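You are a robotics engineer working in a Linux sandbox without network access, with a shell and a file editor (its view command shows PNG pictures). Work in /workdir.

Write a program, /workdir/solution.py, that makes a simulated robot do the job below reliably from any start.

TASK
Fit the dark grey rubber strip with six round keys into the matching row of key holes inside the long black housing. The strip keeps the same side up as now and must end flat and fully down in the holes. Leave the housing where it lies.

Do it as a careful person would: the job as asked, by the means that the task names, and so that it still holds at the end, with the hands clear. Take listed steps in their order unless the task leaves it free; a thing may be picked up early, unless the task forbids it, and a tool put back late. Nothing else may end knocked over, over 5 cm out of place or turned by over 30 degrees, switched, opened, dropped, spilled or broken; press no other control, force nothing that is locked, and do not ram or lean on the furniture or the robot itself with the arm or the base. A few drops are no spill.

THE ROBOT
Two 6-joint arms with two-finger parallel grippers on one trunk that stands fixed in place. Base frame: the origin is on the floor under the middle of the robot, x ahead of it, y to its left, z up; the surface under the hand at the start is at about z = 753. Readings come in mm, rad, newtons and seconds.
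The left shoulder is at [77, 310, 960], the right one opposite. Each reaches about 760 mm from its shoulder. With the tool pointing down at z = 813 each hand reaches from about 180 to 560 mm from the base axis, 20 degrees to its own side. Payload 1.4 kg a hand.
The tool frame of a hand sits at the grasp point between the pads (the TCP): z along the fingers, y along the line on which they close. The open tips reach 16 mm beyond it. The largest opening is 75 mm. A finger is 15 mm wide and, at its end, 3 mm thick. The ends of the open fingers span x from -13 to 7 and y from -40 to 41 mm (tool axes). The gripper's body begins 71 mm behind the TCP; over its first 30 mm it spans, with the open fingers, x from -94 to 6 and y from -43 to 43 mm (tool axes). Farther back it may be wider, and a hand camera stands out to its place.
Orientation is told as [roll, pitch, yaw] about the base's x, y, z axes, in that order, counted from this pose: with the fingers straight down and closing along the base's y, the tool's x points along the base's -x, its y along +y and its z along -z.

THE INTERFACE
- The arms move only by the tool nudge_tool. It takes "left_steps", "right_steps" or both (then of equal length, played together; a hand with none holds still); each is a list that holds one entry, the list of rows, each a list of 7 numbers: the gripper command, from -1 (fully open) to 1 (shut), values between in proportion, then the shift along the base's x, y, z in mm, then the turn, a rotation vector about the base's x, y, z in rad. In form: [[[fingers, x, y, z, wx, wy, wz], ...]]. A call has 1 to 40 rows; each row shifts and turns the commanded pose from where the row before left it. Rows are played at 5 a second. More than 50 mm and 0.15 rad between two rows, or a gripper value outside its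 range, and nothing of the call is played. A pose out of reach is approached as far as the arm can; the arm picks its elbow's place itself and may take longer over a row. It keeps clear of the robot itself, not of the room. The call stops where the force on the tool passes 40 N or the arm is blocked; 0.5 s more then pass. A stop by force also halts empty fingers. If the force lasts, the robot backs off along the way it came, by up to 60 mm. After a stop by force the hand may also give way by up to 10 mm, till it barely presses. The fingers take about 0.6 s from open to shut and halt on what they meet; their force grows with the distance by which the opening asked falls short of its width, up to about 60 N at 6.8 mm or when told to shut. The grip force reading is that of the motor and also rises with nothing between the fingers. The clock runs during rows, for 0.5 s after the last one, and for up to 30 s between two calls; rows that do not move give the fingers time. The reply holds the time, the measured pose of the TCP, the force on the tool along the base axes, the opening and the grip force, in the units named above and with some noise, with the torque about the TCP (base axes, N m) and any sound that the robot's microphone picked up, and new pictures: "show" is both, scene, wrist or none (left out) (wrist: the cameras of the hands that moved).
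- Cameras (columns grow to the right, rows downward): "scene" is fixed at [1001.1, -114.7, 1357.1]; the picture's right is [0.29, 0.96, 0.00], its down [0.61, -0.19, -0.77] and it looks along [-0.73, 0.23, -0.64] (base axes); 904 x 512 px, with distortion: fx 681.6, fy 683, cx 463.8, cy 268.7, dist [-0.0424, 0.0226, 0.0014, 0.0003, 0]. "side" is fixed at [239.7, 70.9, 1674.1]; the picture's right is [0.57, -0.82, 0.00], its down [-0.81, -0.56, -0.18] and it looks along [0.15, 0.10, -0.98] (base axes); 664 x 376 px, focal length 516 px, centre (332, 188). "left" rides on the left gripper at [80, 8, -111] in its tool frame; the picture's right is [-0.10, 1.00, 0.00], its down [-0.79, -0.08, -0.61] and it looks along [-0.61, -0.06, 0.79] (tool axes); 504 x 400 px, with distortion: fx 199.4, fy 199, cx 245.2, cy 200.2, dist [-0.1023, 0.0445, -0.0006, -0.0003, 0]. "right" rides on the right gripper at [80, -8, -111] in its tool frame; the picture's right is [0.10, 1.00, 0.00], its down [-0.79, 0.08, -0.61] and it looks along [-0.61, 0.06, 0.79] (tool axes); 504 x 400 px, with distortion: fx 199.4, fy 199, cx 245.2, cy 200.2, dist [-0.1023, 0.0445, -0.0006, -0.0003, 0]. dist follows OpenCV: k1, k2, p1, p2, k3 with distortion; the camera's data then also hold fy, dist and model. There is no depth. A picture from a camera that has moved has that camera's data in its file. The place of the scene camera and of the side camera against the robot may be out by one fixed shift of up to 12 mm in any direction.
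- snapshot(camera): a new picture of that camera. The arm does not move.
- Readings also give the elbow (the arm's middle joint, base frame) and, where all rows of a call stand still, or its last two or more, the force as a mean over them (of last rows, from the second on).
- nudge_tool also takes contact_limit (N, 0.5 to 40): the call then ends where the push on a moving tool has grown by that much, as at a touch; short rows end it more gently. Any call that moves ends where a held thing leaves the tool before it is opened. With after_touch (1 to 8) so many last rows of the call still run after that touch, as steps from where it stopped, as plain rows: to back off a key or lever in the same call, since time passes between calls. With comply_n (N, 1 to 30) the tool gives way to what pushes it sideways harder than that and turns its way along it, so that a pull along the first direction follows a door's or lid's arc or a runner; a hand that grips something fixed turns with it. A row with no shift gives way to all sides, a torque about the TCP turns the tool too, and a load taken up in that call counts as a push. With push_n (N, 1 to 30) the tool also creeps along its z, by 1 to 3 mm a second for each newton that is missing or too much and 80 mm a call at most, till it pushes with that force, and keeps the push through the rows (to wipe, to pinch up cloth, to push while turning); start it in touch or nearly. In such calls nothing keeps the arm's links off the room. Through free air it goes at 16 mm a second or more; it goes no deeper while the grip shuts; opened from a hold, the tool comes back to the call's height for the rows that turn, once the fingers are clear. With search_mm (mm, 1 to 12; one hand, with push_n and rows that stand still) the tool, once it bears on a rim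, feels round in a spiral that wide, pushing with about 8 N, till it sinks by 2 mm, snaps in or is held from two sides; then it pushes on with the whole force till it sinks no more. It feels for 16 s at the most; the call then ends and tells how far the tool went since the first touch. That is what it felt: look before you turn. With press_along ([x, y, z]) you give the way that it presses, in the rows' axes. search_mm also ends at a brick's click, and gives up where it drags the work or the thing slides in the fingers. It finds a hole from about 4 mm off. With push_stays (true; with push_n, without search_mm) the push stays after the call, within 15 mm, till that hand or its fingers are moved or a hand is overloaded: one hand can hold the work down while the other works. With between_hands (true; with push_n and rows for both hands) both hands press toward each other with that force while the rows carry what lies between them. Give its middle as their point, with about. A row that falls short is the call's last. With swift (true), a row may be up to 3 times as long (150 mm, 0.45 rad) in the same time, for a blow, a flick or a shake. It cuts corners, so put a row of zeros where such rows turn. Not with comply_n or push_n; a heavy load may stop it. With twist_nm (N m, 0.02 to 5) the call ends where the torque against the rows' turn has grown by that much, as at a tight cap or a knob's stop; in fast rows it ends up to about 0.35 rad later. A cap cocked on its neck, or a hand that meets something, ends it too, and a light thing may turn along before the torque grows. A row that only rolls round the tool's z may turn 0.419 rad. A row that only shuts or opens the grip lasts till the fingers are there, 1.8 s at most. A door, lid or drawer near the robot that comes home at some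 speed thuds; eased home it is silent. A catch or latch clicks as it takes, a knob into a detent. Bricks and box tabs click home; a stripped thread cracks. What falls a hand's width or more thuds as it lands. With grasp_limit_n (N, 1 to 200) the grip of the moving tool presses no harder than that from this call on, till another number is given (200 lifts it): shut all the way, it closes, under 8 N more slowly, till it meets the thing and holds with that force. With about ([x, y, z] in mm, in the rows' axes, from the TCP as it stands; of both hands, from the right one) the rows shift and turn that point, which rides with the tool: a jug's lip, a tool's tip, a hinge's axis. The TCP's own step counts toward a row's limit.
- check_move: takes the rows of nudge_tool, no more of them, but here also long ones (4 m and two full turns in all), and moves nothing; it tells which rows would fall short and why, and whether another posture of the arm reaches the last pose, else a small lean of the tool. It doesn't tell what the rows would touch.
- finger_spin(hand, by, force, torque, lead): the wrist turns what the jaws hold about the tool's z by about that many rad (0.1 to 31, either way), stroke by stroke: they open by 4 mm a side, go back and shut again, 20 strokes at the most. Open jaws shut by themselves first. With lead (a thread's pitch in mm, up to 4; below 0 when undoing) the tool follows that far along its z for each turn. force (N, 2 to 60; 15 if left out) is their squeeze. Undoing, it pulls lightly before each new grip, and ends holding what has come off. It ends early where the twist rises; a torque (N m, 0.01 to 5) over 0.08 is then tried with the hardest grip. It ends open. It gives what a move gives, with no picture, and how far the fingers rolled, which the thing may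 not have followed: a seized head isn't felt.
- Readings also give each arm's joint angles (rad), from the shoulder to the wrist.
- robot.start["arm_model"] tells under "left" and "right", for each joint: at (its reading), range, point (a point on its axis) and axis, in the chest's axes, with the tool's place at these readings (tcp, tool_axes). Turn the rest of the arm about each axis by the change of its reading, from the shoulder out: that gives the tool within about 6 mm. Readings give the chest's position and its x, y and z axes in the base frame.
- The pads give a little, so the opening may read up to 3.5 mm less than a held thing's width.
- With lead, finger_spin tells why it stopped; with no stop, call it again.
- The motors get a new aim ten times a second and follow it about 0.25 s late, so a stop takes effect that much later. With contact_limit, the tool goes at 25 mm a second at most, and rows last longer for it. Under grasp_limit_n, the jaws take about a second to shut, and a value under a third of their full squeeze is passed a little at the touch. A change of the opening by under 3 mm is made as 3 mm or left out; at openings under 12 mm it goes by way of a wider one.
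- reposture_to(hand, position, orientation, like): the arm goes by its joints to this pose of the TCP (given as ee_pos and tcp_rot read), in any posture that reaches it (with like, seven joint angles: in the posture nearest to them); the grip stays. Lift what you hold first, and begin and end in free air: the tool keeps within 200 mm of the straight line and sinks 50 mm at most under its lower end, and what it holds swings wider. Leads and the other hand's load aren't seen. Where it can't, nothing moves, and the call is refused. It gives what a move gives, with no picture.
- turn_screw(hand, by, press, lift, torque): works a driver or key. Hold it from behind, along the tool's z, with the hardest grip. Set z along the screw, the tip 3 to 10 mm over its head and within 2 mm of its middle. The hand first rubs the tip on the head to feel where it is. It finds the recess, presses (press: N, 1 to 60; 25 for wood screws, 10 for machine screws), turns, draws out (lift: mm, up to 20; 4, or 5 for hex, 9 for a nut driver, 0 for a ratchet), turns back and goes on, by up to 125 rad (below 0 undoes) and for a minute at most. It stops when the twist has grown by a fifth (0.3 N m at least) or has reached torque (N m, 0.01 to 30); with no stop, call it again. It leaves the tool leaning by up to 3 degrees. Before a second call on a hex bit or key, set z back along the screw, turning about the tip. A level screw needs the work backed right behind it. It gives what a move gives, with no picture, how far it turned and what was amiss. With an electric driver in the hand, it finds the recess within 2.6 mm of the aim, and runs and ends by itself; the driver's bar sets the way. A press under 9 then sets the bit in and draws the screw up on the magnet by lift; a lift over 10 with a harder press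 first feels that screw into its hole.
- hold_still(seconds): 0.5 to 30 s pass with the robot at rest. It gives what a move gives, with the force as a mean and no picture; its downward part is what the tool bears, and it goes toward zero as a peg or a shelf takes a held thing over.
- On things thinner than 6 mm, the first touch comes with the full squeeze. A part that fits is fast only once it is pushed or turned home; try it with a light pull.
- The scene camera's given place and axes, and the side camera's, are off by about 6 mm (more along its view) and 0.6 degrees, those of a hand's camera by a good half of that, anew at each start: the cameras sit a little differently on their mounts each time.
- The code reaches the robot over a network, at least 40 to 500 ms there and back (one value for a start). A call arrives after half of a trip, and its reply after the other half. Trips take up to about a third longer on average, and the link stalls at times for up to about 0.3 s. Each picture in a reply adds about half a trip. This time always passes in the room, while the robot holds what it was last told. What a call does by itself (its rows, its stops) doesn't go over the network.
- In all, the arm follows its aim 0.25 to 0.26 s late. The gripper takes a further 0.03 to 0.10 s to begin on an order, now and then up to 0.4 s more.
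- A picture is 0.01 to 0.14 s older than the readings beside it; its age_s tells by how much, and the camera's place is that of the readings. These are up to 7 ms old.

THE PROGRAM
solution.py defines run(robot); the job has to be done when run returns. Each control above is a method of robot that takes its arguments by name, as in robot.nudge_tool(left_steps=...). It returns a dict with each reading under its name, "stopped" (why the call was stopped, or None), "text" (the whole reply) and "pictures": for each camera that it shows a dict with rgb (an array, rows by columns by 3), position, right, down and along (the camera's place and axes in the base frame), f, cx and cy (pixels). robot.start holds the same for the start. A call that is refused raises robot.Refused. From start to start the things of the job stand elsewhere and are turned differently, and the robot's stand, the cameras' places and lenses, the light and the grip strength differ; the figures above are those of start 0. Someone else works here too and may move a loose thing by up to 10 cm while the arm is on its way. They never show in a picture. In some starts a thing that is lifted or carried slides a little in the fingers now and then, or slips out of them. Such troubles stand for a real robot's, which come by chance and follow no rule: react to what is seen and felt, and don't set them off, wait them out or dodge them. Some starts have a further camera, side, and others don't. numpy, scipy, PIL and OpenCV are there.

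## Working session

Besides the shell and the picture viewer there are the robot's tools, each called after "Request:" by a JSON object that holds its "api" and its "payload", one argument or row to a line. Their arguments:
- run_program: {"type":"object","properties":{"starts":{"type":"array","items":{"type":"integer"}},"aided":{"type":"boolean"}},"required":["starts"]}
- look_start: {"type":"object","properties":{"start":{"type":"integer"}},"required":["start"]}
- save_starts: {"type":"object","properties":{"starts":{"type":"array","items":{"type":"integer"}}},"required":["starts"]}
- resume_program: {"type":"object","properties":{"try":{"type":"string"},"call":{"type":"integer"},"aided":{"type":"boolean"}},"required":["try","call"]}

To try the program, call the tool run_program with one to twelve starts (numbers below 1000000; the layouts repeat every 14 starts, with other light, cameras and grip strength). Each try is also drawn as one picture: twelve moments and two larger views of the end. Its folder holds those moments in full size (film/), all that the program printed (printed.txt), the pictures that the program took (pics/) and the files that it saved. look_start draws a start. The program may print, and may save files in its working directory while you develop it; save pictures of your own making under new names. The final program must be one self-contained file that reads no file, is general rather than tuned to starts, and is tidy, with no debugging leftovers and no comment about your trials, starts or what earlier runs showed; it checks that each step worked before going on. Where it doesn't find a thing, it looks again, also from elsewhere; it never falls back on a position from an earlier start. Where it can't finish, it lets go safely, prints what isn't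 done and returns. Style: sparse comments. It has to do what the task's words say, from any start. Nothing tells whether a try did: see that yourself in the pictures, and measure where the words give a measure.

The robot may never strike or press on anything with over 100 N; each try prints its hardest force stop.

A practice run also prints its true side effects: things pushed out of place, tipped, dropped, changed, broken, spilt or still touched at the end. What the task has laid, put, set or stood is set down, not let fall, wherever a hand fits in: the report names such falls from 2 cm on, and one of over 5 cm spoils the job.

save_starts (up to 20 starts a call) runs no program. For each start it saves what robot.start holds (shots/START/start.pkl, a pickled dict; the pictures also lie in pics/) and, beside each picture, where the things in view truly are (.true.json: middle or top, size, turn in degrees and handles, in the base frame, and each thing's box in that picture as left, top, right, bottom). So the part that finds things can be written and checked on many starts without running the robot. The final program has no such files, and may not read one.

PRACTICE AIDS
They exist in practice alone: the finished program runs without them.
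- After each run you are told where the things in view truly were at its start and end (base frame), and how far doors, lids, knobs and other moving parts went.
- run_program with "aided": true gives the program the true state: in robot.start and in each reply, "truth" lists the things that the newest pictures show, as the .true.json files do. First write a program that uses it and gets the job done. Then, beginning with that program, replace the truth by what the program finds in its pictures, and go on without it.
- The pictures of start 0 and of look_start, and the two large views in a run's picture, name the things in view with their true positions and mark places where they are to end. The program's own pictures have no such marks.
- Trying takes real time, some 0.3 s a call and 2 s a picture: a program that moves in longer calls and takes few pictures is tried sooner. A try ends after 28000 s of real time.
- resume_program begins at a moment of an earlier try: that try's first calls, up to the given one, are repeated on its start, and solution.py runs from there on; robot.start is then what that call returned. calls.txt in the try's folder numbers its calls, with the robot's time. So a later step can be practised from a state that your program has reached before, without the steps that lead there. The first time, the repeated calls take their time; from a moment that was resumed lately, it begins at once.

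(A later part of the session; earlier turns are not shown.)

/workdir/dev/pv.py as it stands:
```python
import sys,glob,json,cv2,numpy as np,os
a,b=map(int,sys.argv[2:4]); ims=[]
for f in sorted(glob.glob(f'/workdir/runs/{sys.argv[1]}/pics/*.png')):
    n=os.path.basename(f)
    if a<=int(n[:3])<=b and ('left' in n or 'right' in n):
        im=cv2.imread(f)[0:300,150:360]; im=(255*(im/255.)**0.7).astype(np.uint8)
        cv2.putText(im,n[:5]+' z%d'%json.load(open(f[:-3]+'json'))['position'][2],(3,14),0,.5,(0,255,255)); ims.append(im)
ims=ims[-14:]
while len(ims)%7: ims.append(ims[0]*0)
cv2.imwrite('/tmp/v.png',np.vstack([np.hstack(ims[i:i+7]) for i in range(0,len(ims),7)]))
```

View /tmp/a2.png

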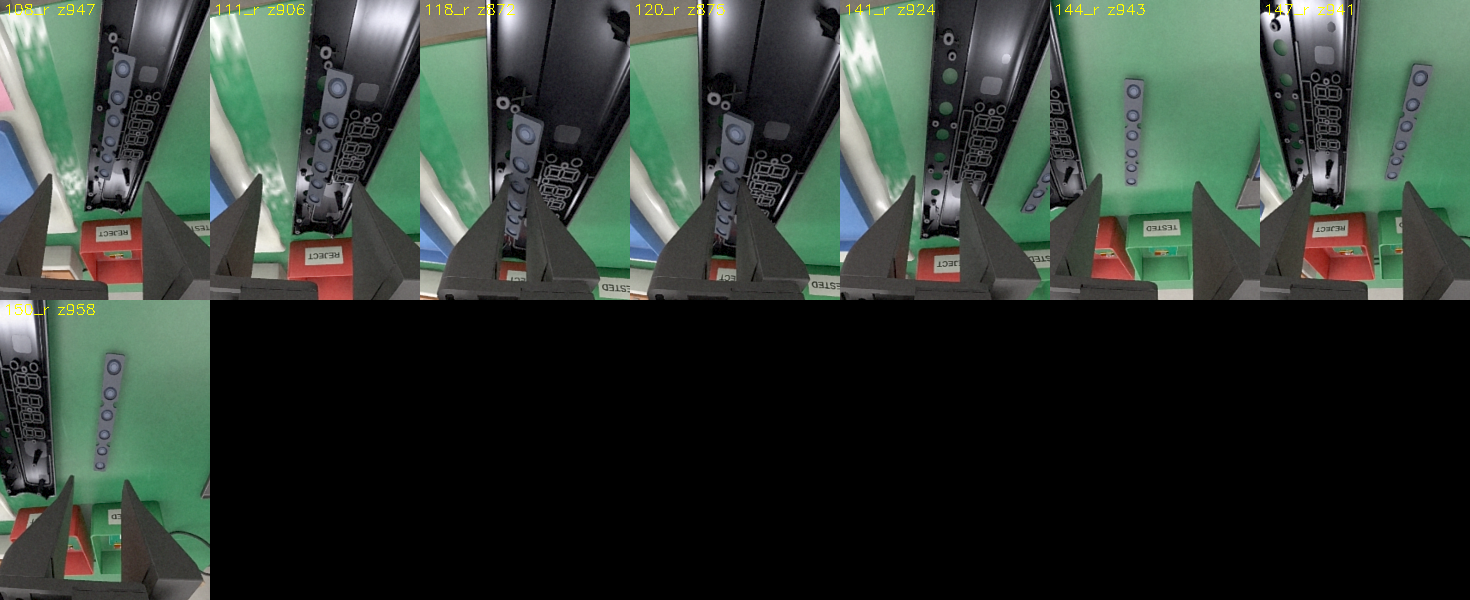

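View /tmp/a3.png

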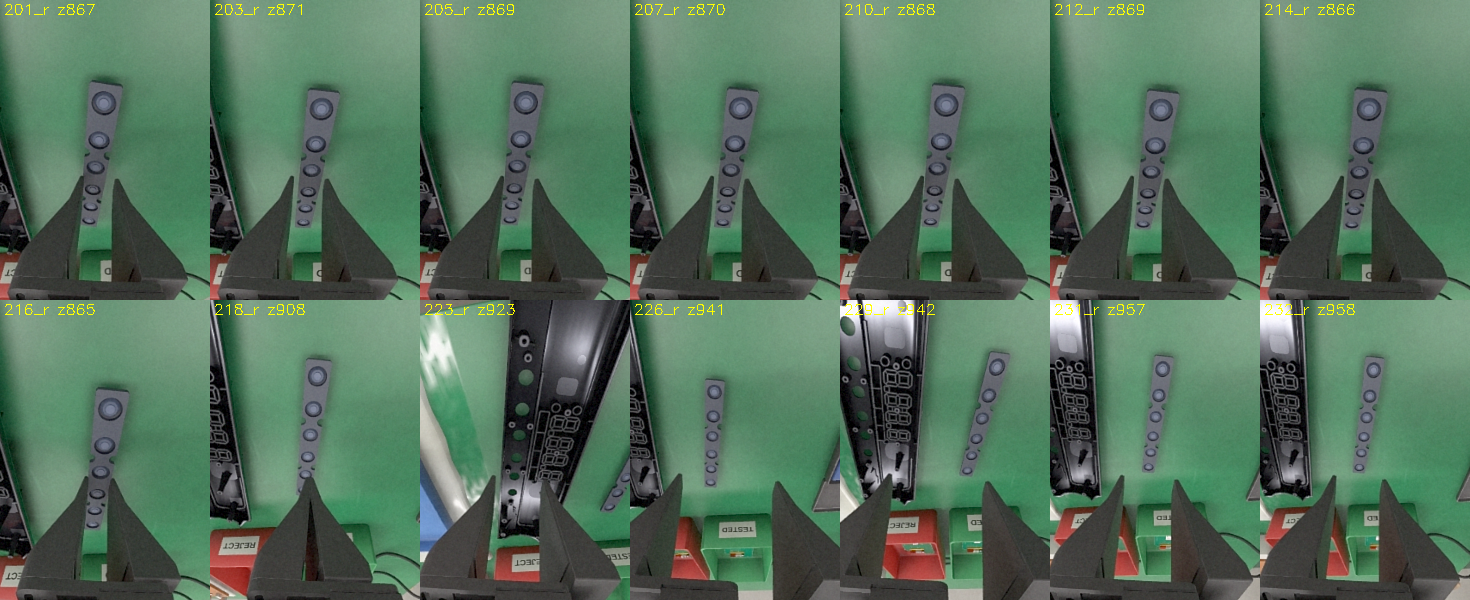

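View /tmp/b1.png

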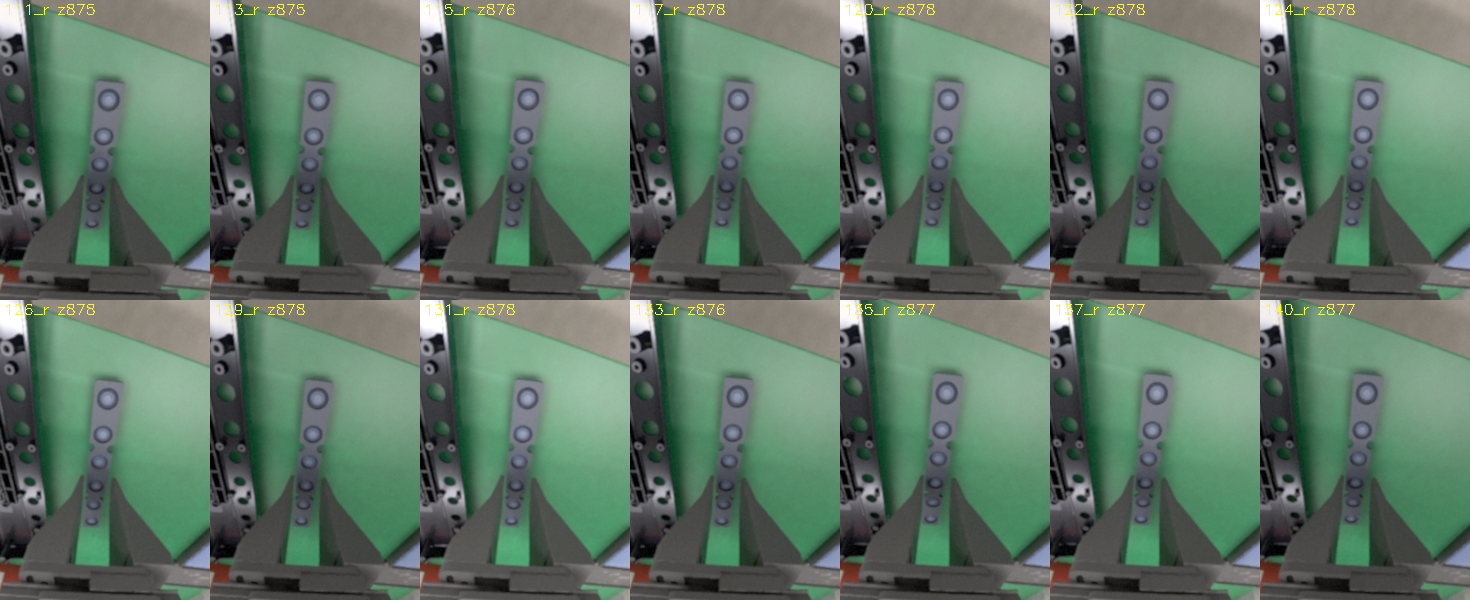

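View /tmp/c1.png

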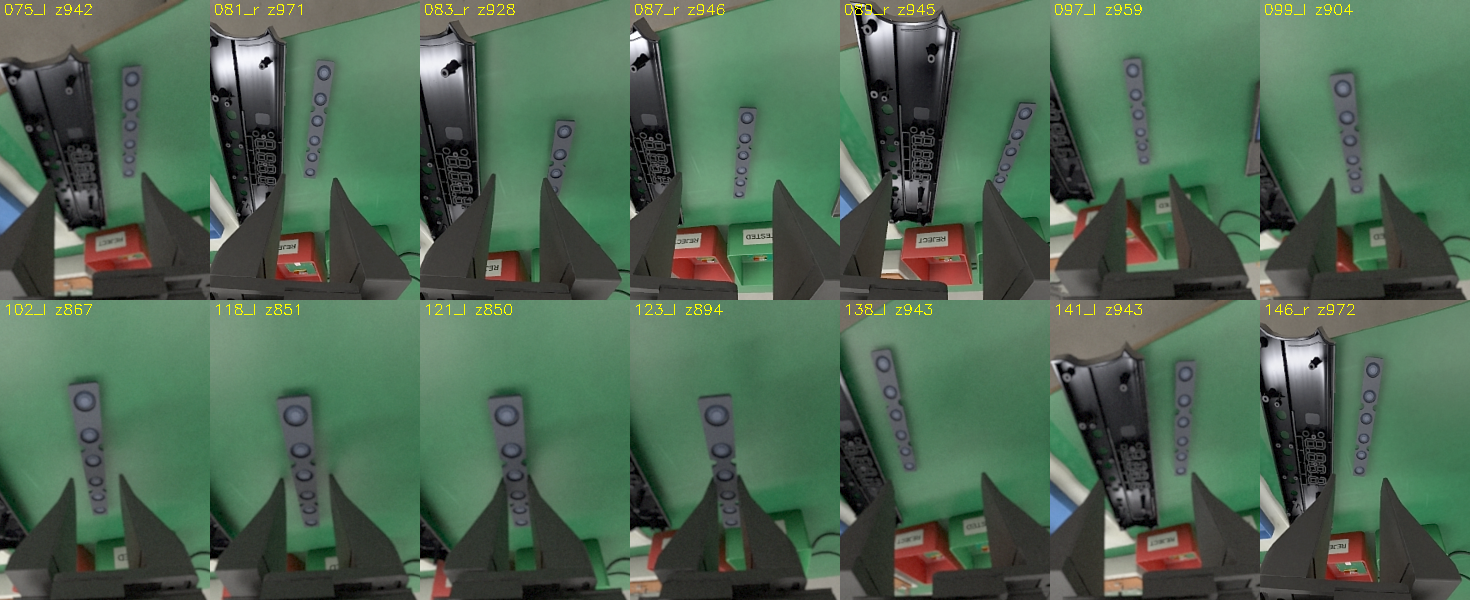

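View /tmp/d1.png

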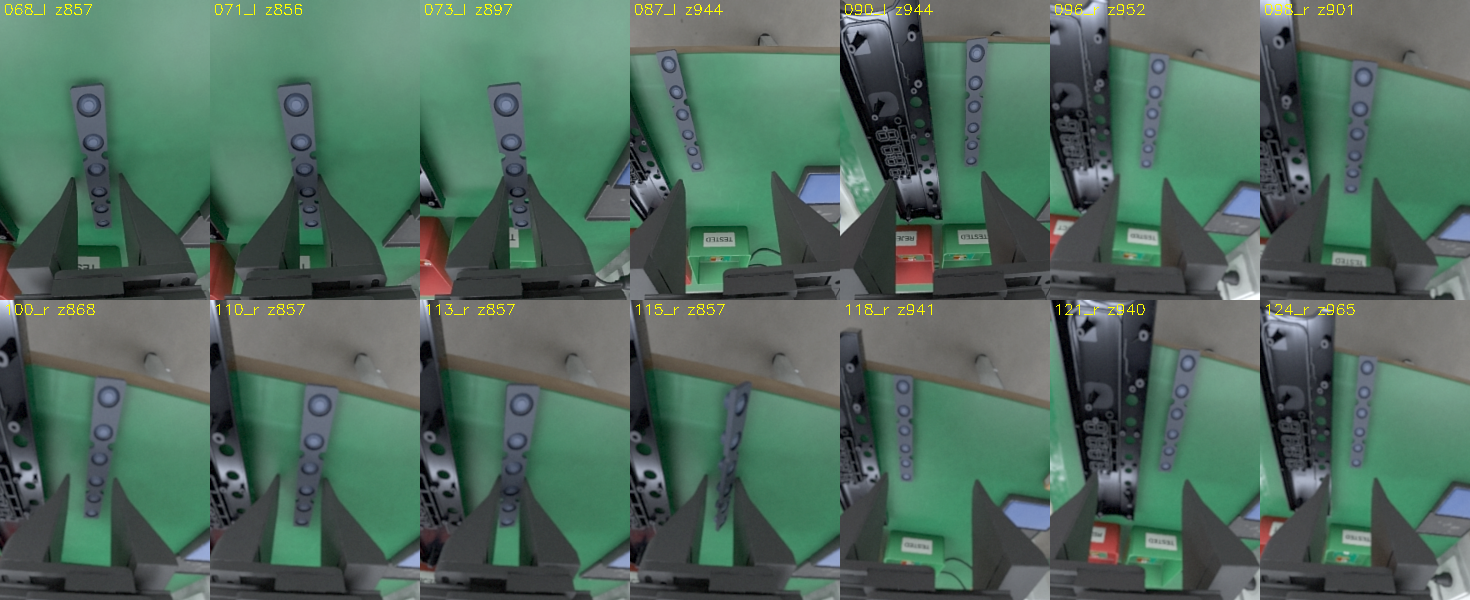

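```bash
cd /workdir && python dev/pv.py 055_start140000 30 101 && cp /tmp/v.png /tmp/e1.png; python dev/pv.py 054_start70006 30 98 && cp /tmp/v.png /tmp/e2.png; python dev/pv.py 054_start70009 12 86 && cp /tmp/v.png /tmp/e3.png; python dev/pv.py 055_start140041 6 30 && cp /tmp/v.png /tmp/e4.png; python - <<'E'
import cv2,numpy as np
a=[cv2.imread(f'/tmp/e{i}.png') for i in (1,2,3,4)]
cv2.imwrite('/tmp/e12.png',np.vstack(a[:2])); cv2.imwrite('/tmp/e34.png',np.vstack(a[2:]))
E
python -m py_compile solution.py && grep -n "#" solution.py | head -40; grep -nE "open\(|imwrite|imread|pickle|truth" solution.py
```

```text
15:HIGH = TABLE + 110  # the tool travels clear of everything from here up
16:GREEN = 0.8  # least greenness of the mat
17:TOP = 9.0  # height of the strip
18:SEAT = 2.2  # height of its top over the housing's floor, when it is fully down
19:BITE = 3.3  # how far the fingertips reach below its top
20:ROLL = 0.1  # lean of the hand away from the housing's wall
21:TURN = 0.65  # lean of the hand for turning the strip over
22:WIDE, NARROW = 33.0, 21.0  # openings of the fingers
23:CARRY = 42.0  # the strip is carried no higher than this
24:STEEP, SHALLOW = (8, 11, 14, 17), (20, 23, 26, 29, 32)  # forward tilts of the fingers, in degrees
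25:TIP = np.array([7.0, 0.0, 16.0])  # the fingers' lowest corner in the tool frame
27:# The parts' round marks in mm: x along the row, y toward the housing's near wall, z up.
35:WALLS, RIMS = np.array([12.7, -54.7]), (3.8, 9.2)  # the housing's long walls in y, and their heights
37:UNEVEN = np.array([0.2, -0.03, -0.17, -0.17, -0.03, 0.2])  # the keys' shift toward one end of the strip
41:# How each mark looks: half its patch, and nested discs as (radius, depth, shade).
92:FLIP = Pose([0, 0, -TOP], rot(EX * np.pi))  # from the strip's top to the feet of its keys, and back
260:    FRICTION = np.array([2.8, 14.0, 5.5, 2.5, 3.3, 4.5]) / 1000  # how far each joint trails its command, in rad
454:        self.held = None  # the strip in the tool frame, as long as it may be between the fingers
455:        self.source = None  # where it last lay on the mat
456:        self.last = None  # the arm that last came near it, and the place
457:        self.inserter = None  # the arm and tilt that last took it to the housing
458:        self.tried = None  # what was last tried on a fallen strip
688:                # A finger bears on the wall and tips the housing.
692:            # Fingertips nearer to the floor would wedge between the wall and the display's ribs.
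853:        # A finger that came between two keys would stick there.
```

View /tmp/e12.png

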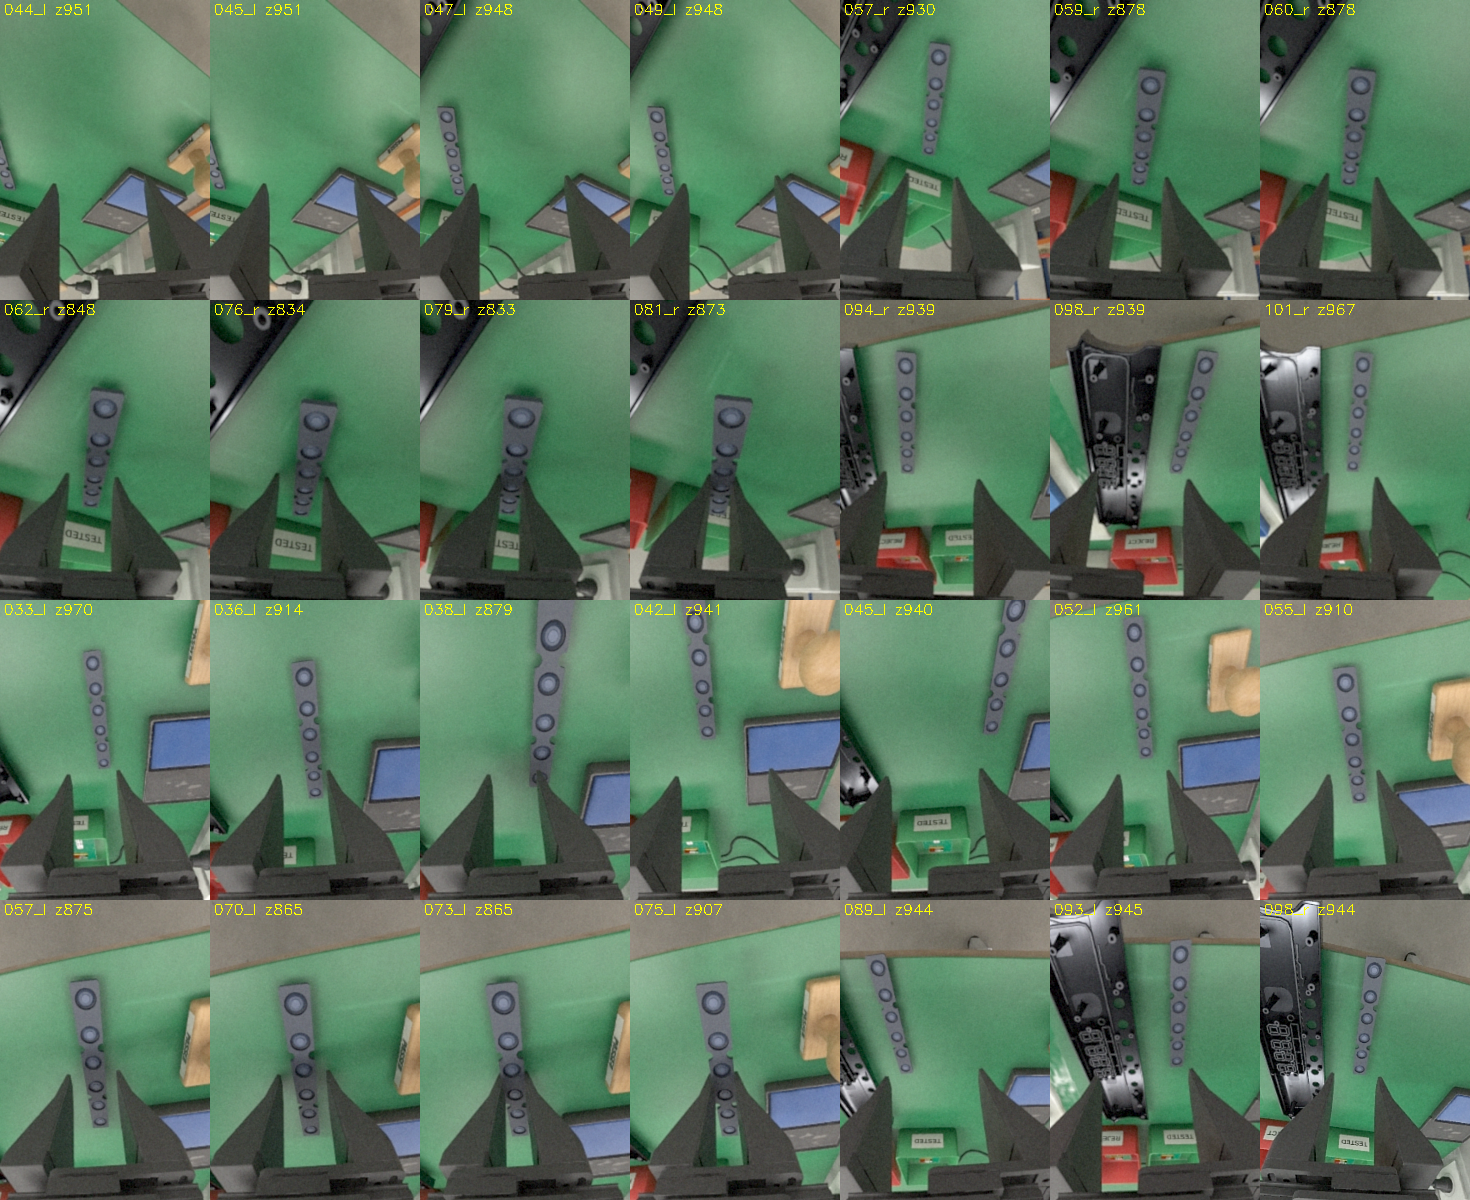

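View /tmp/e34.png

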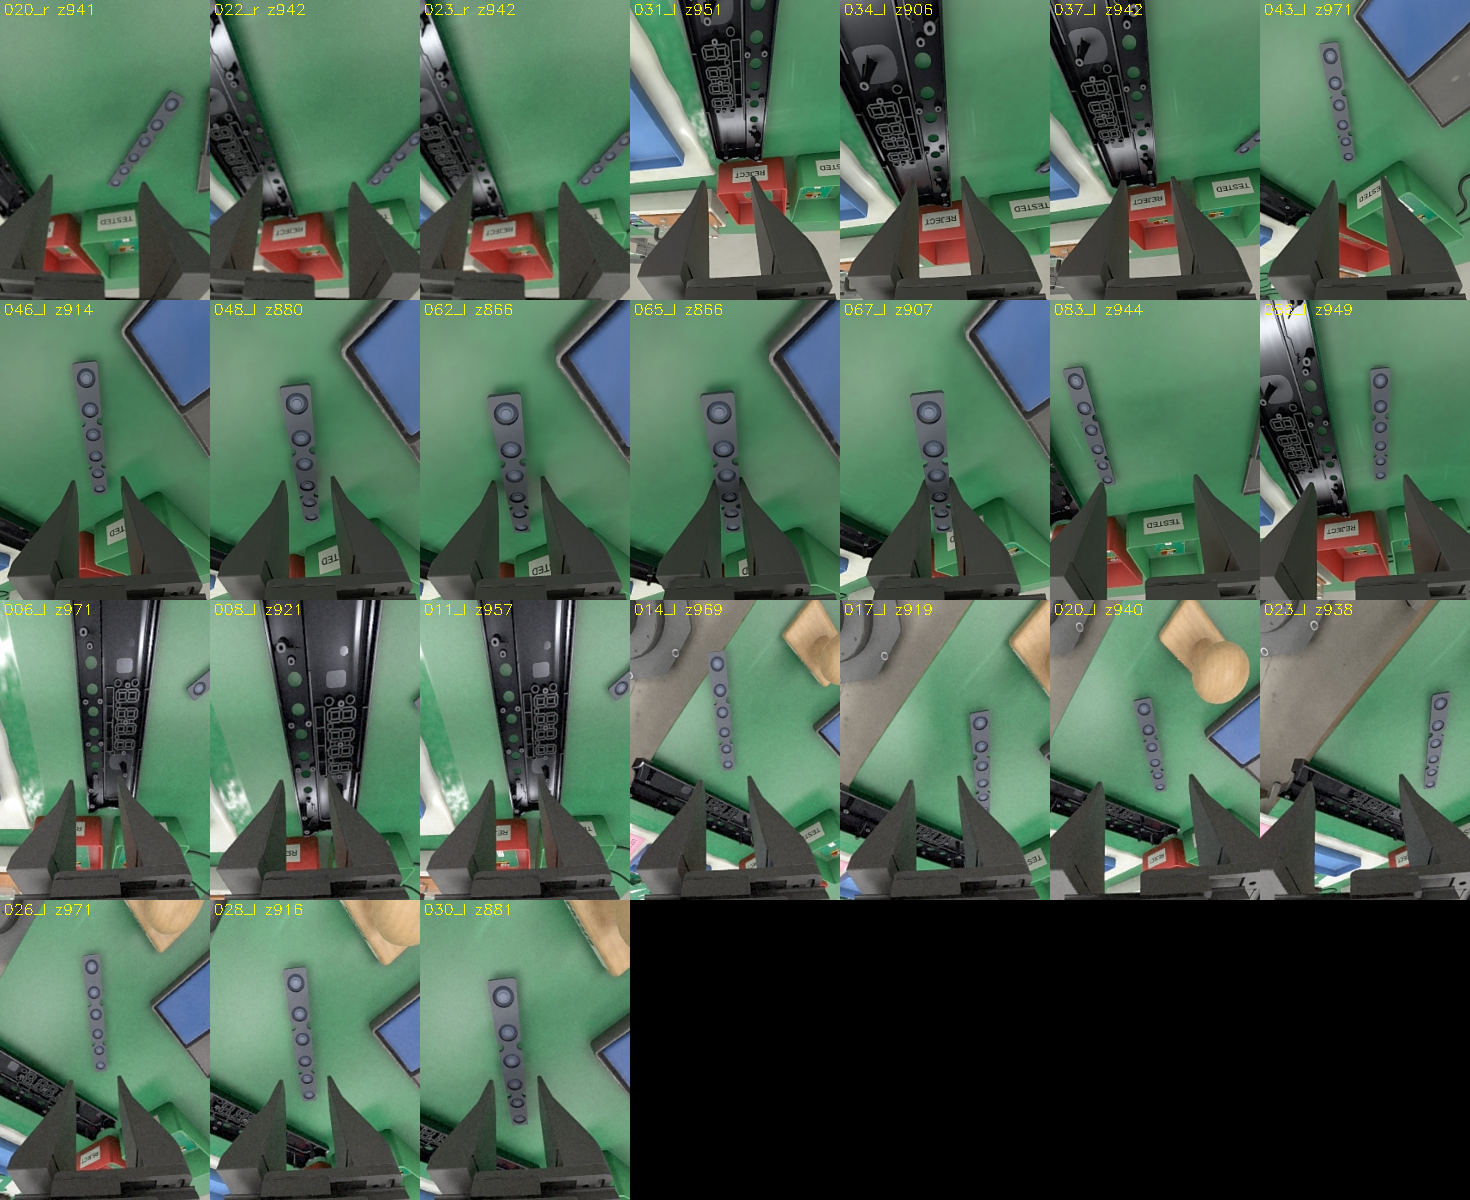

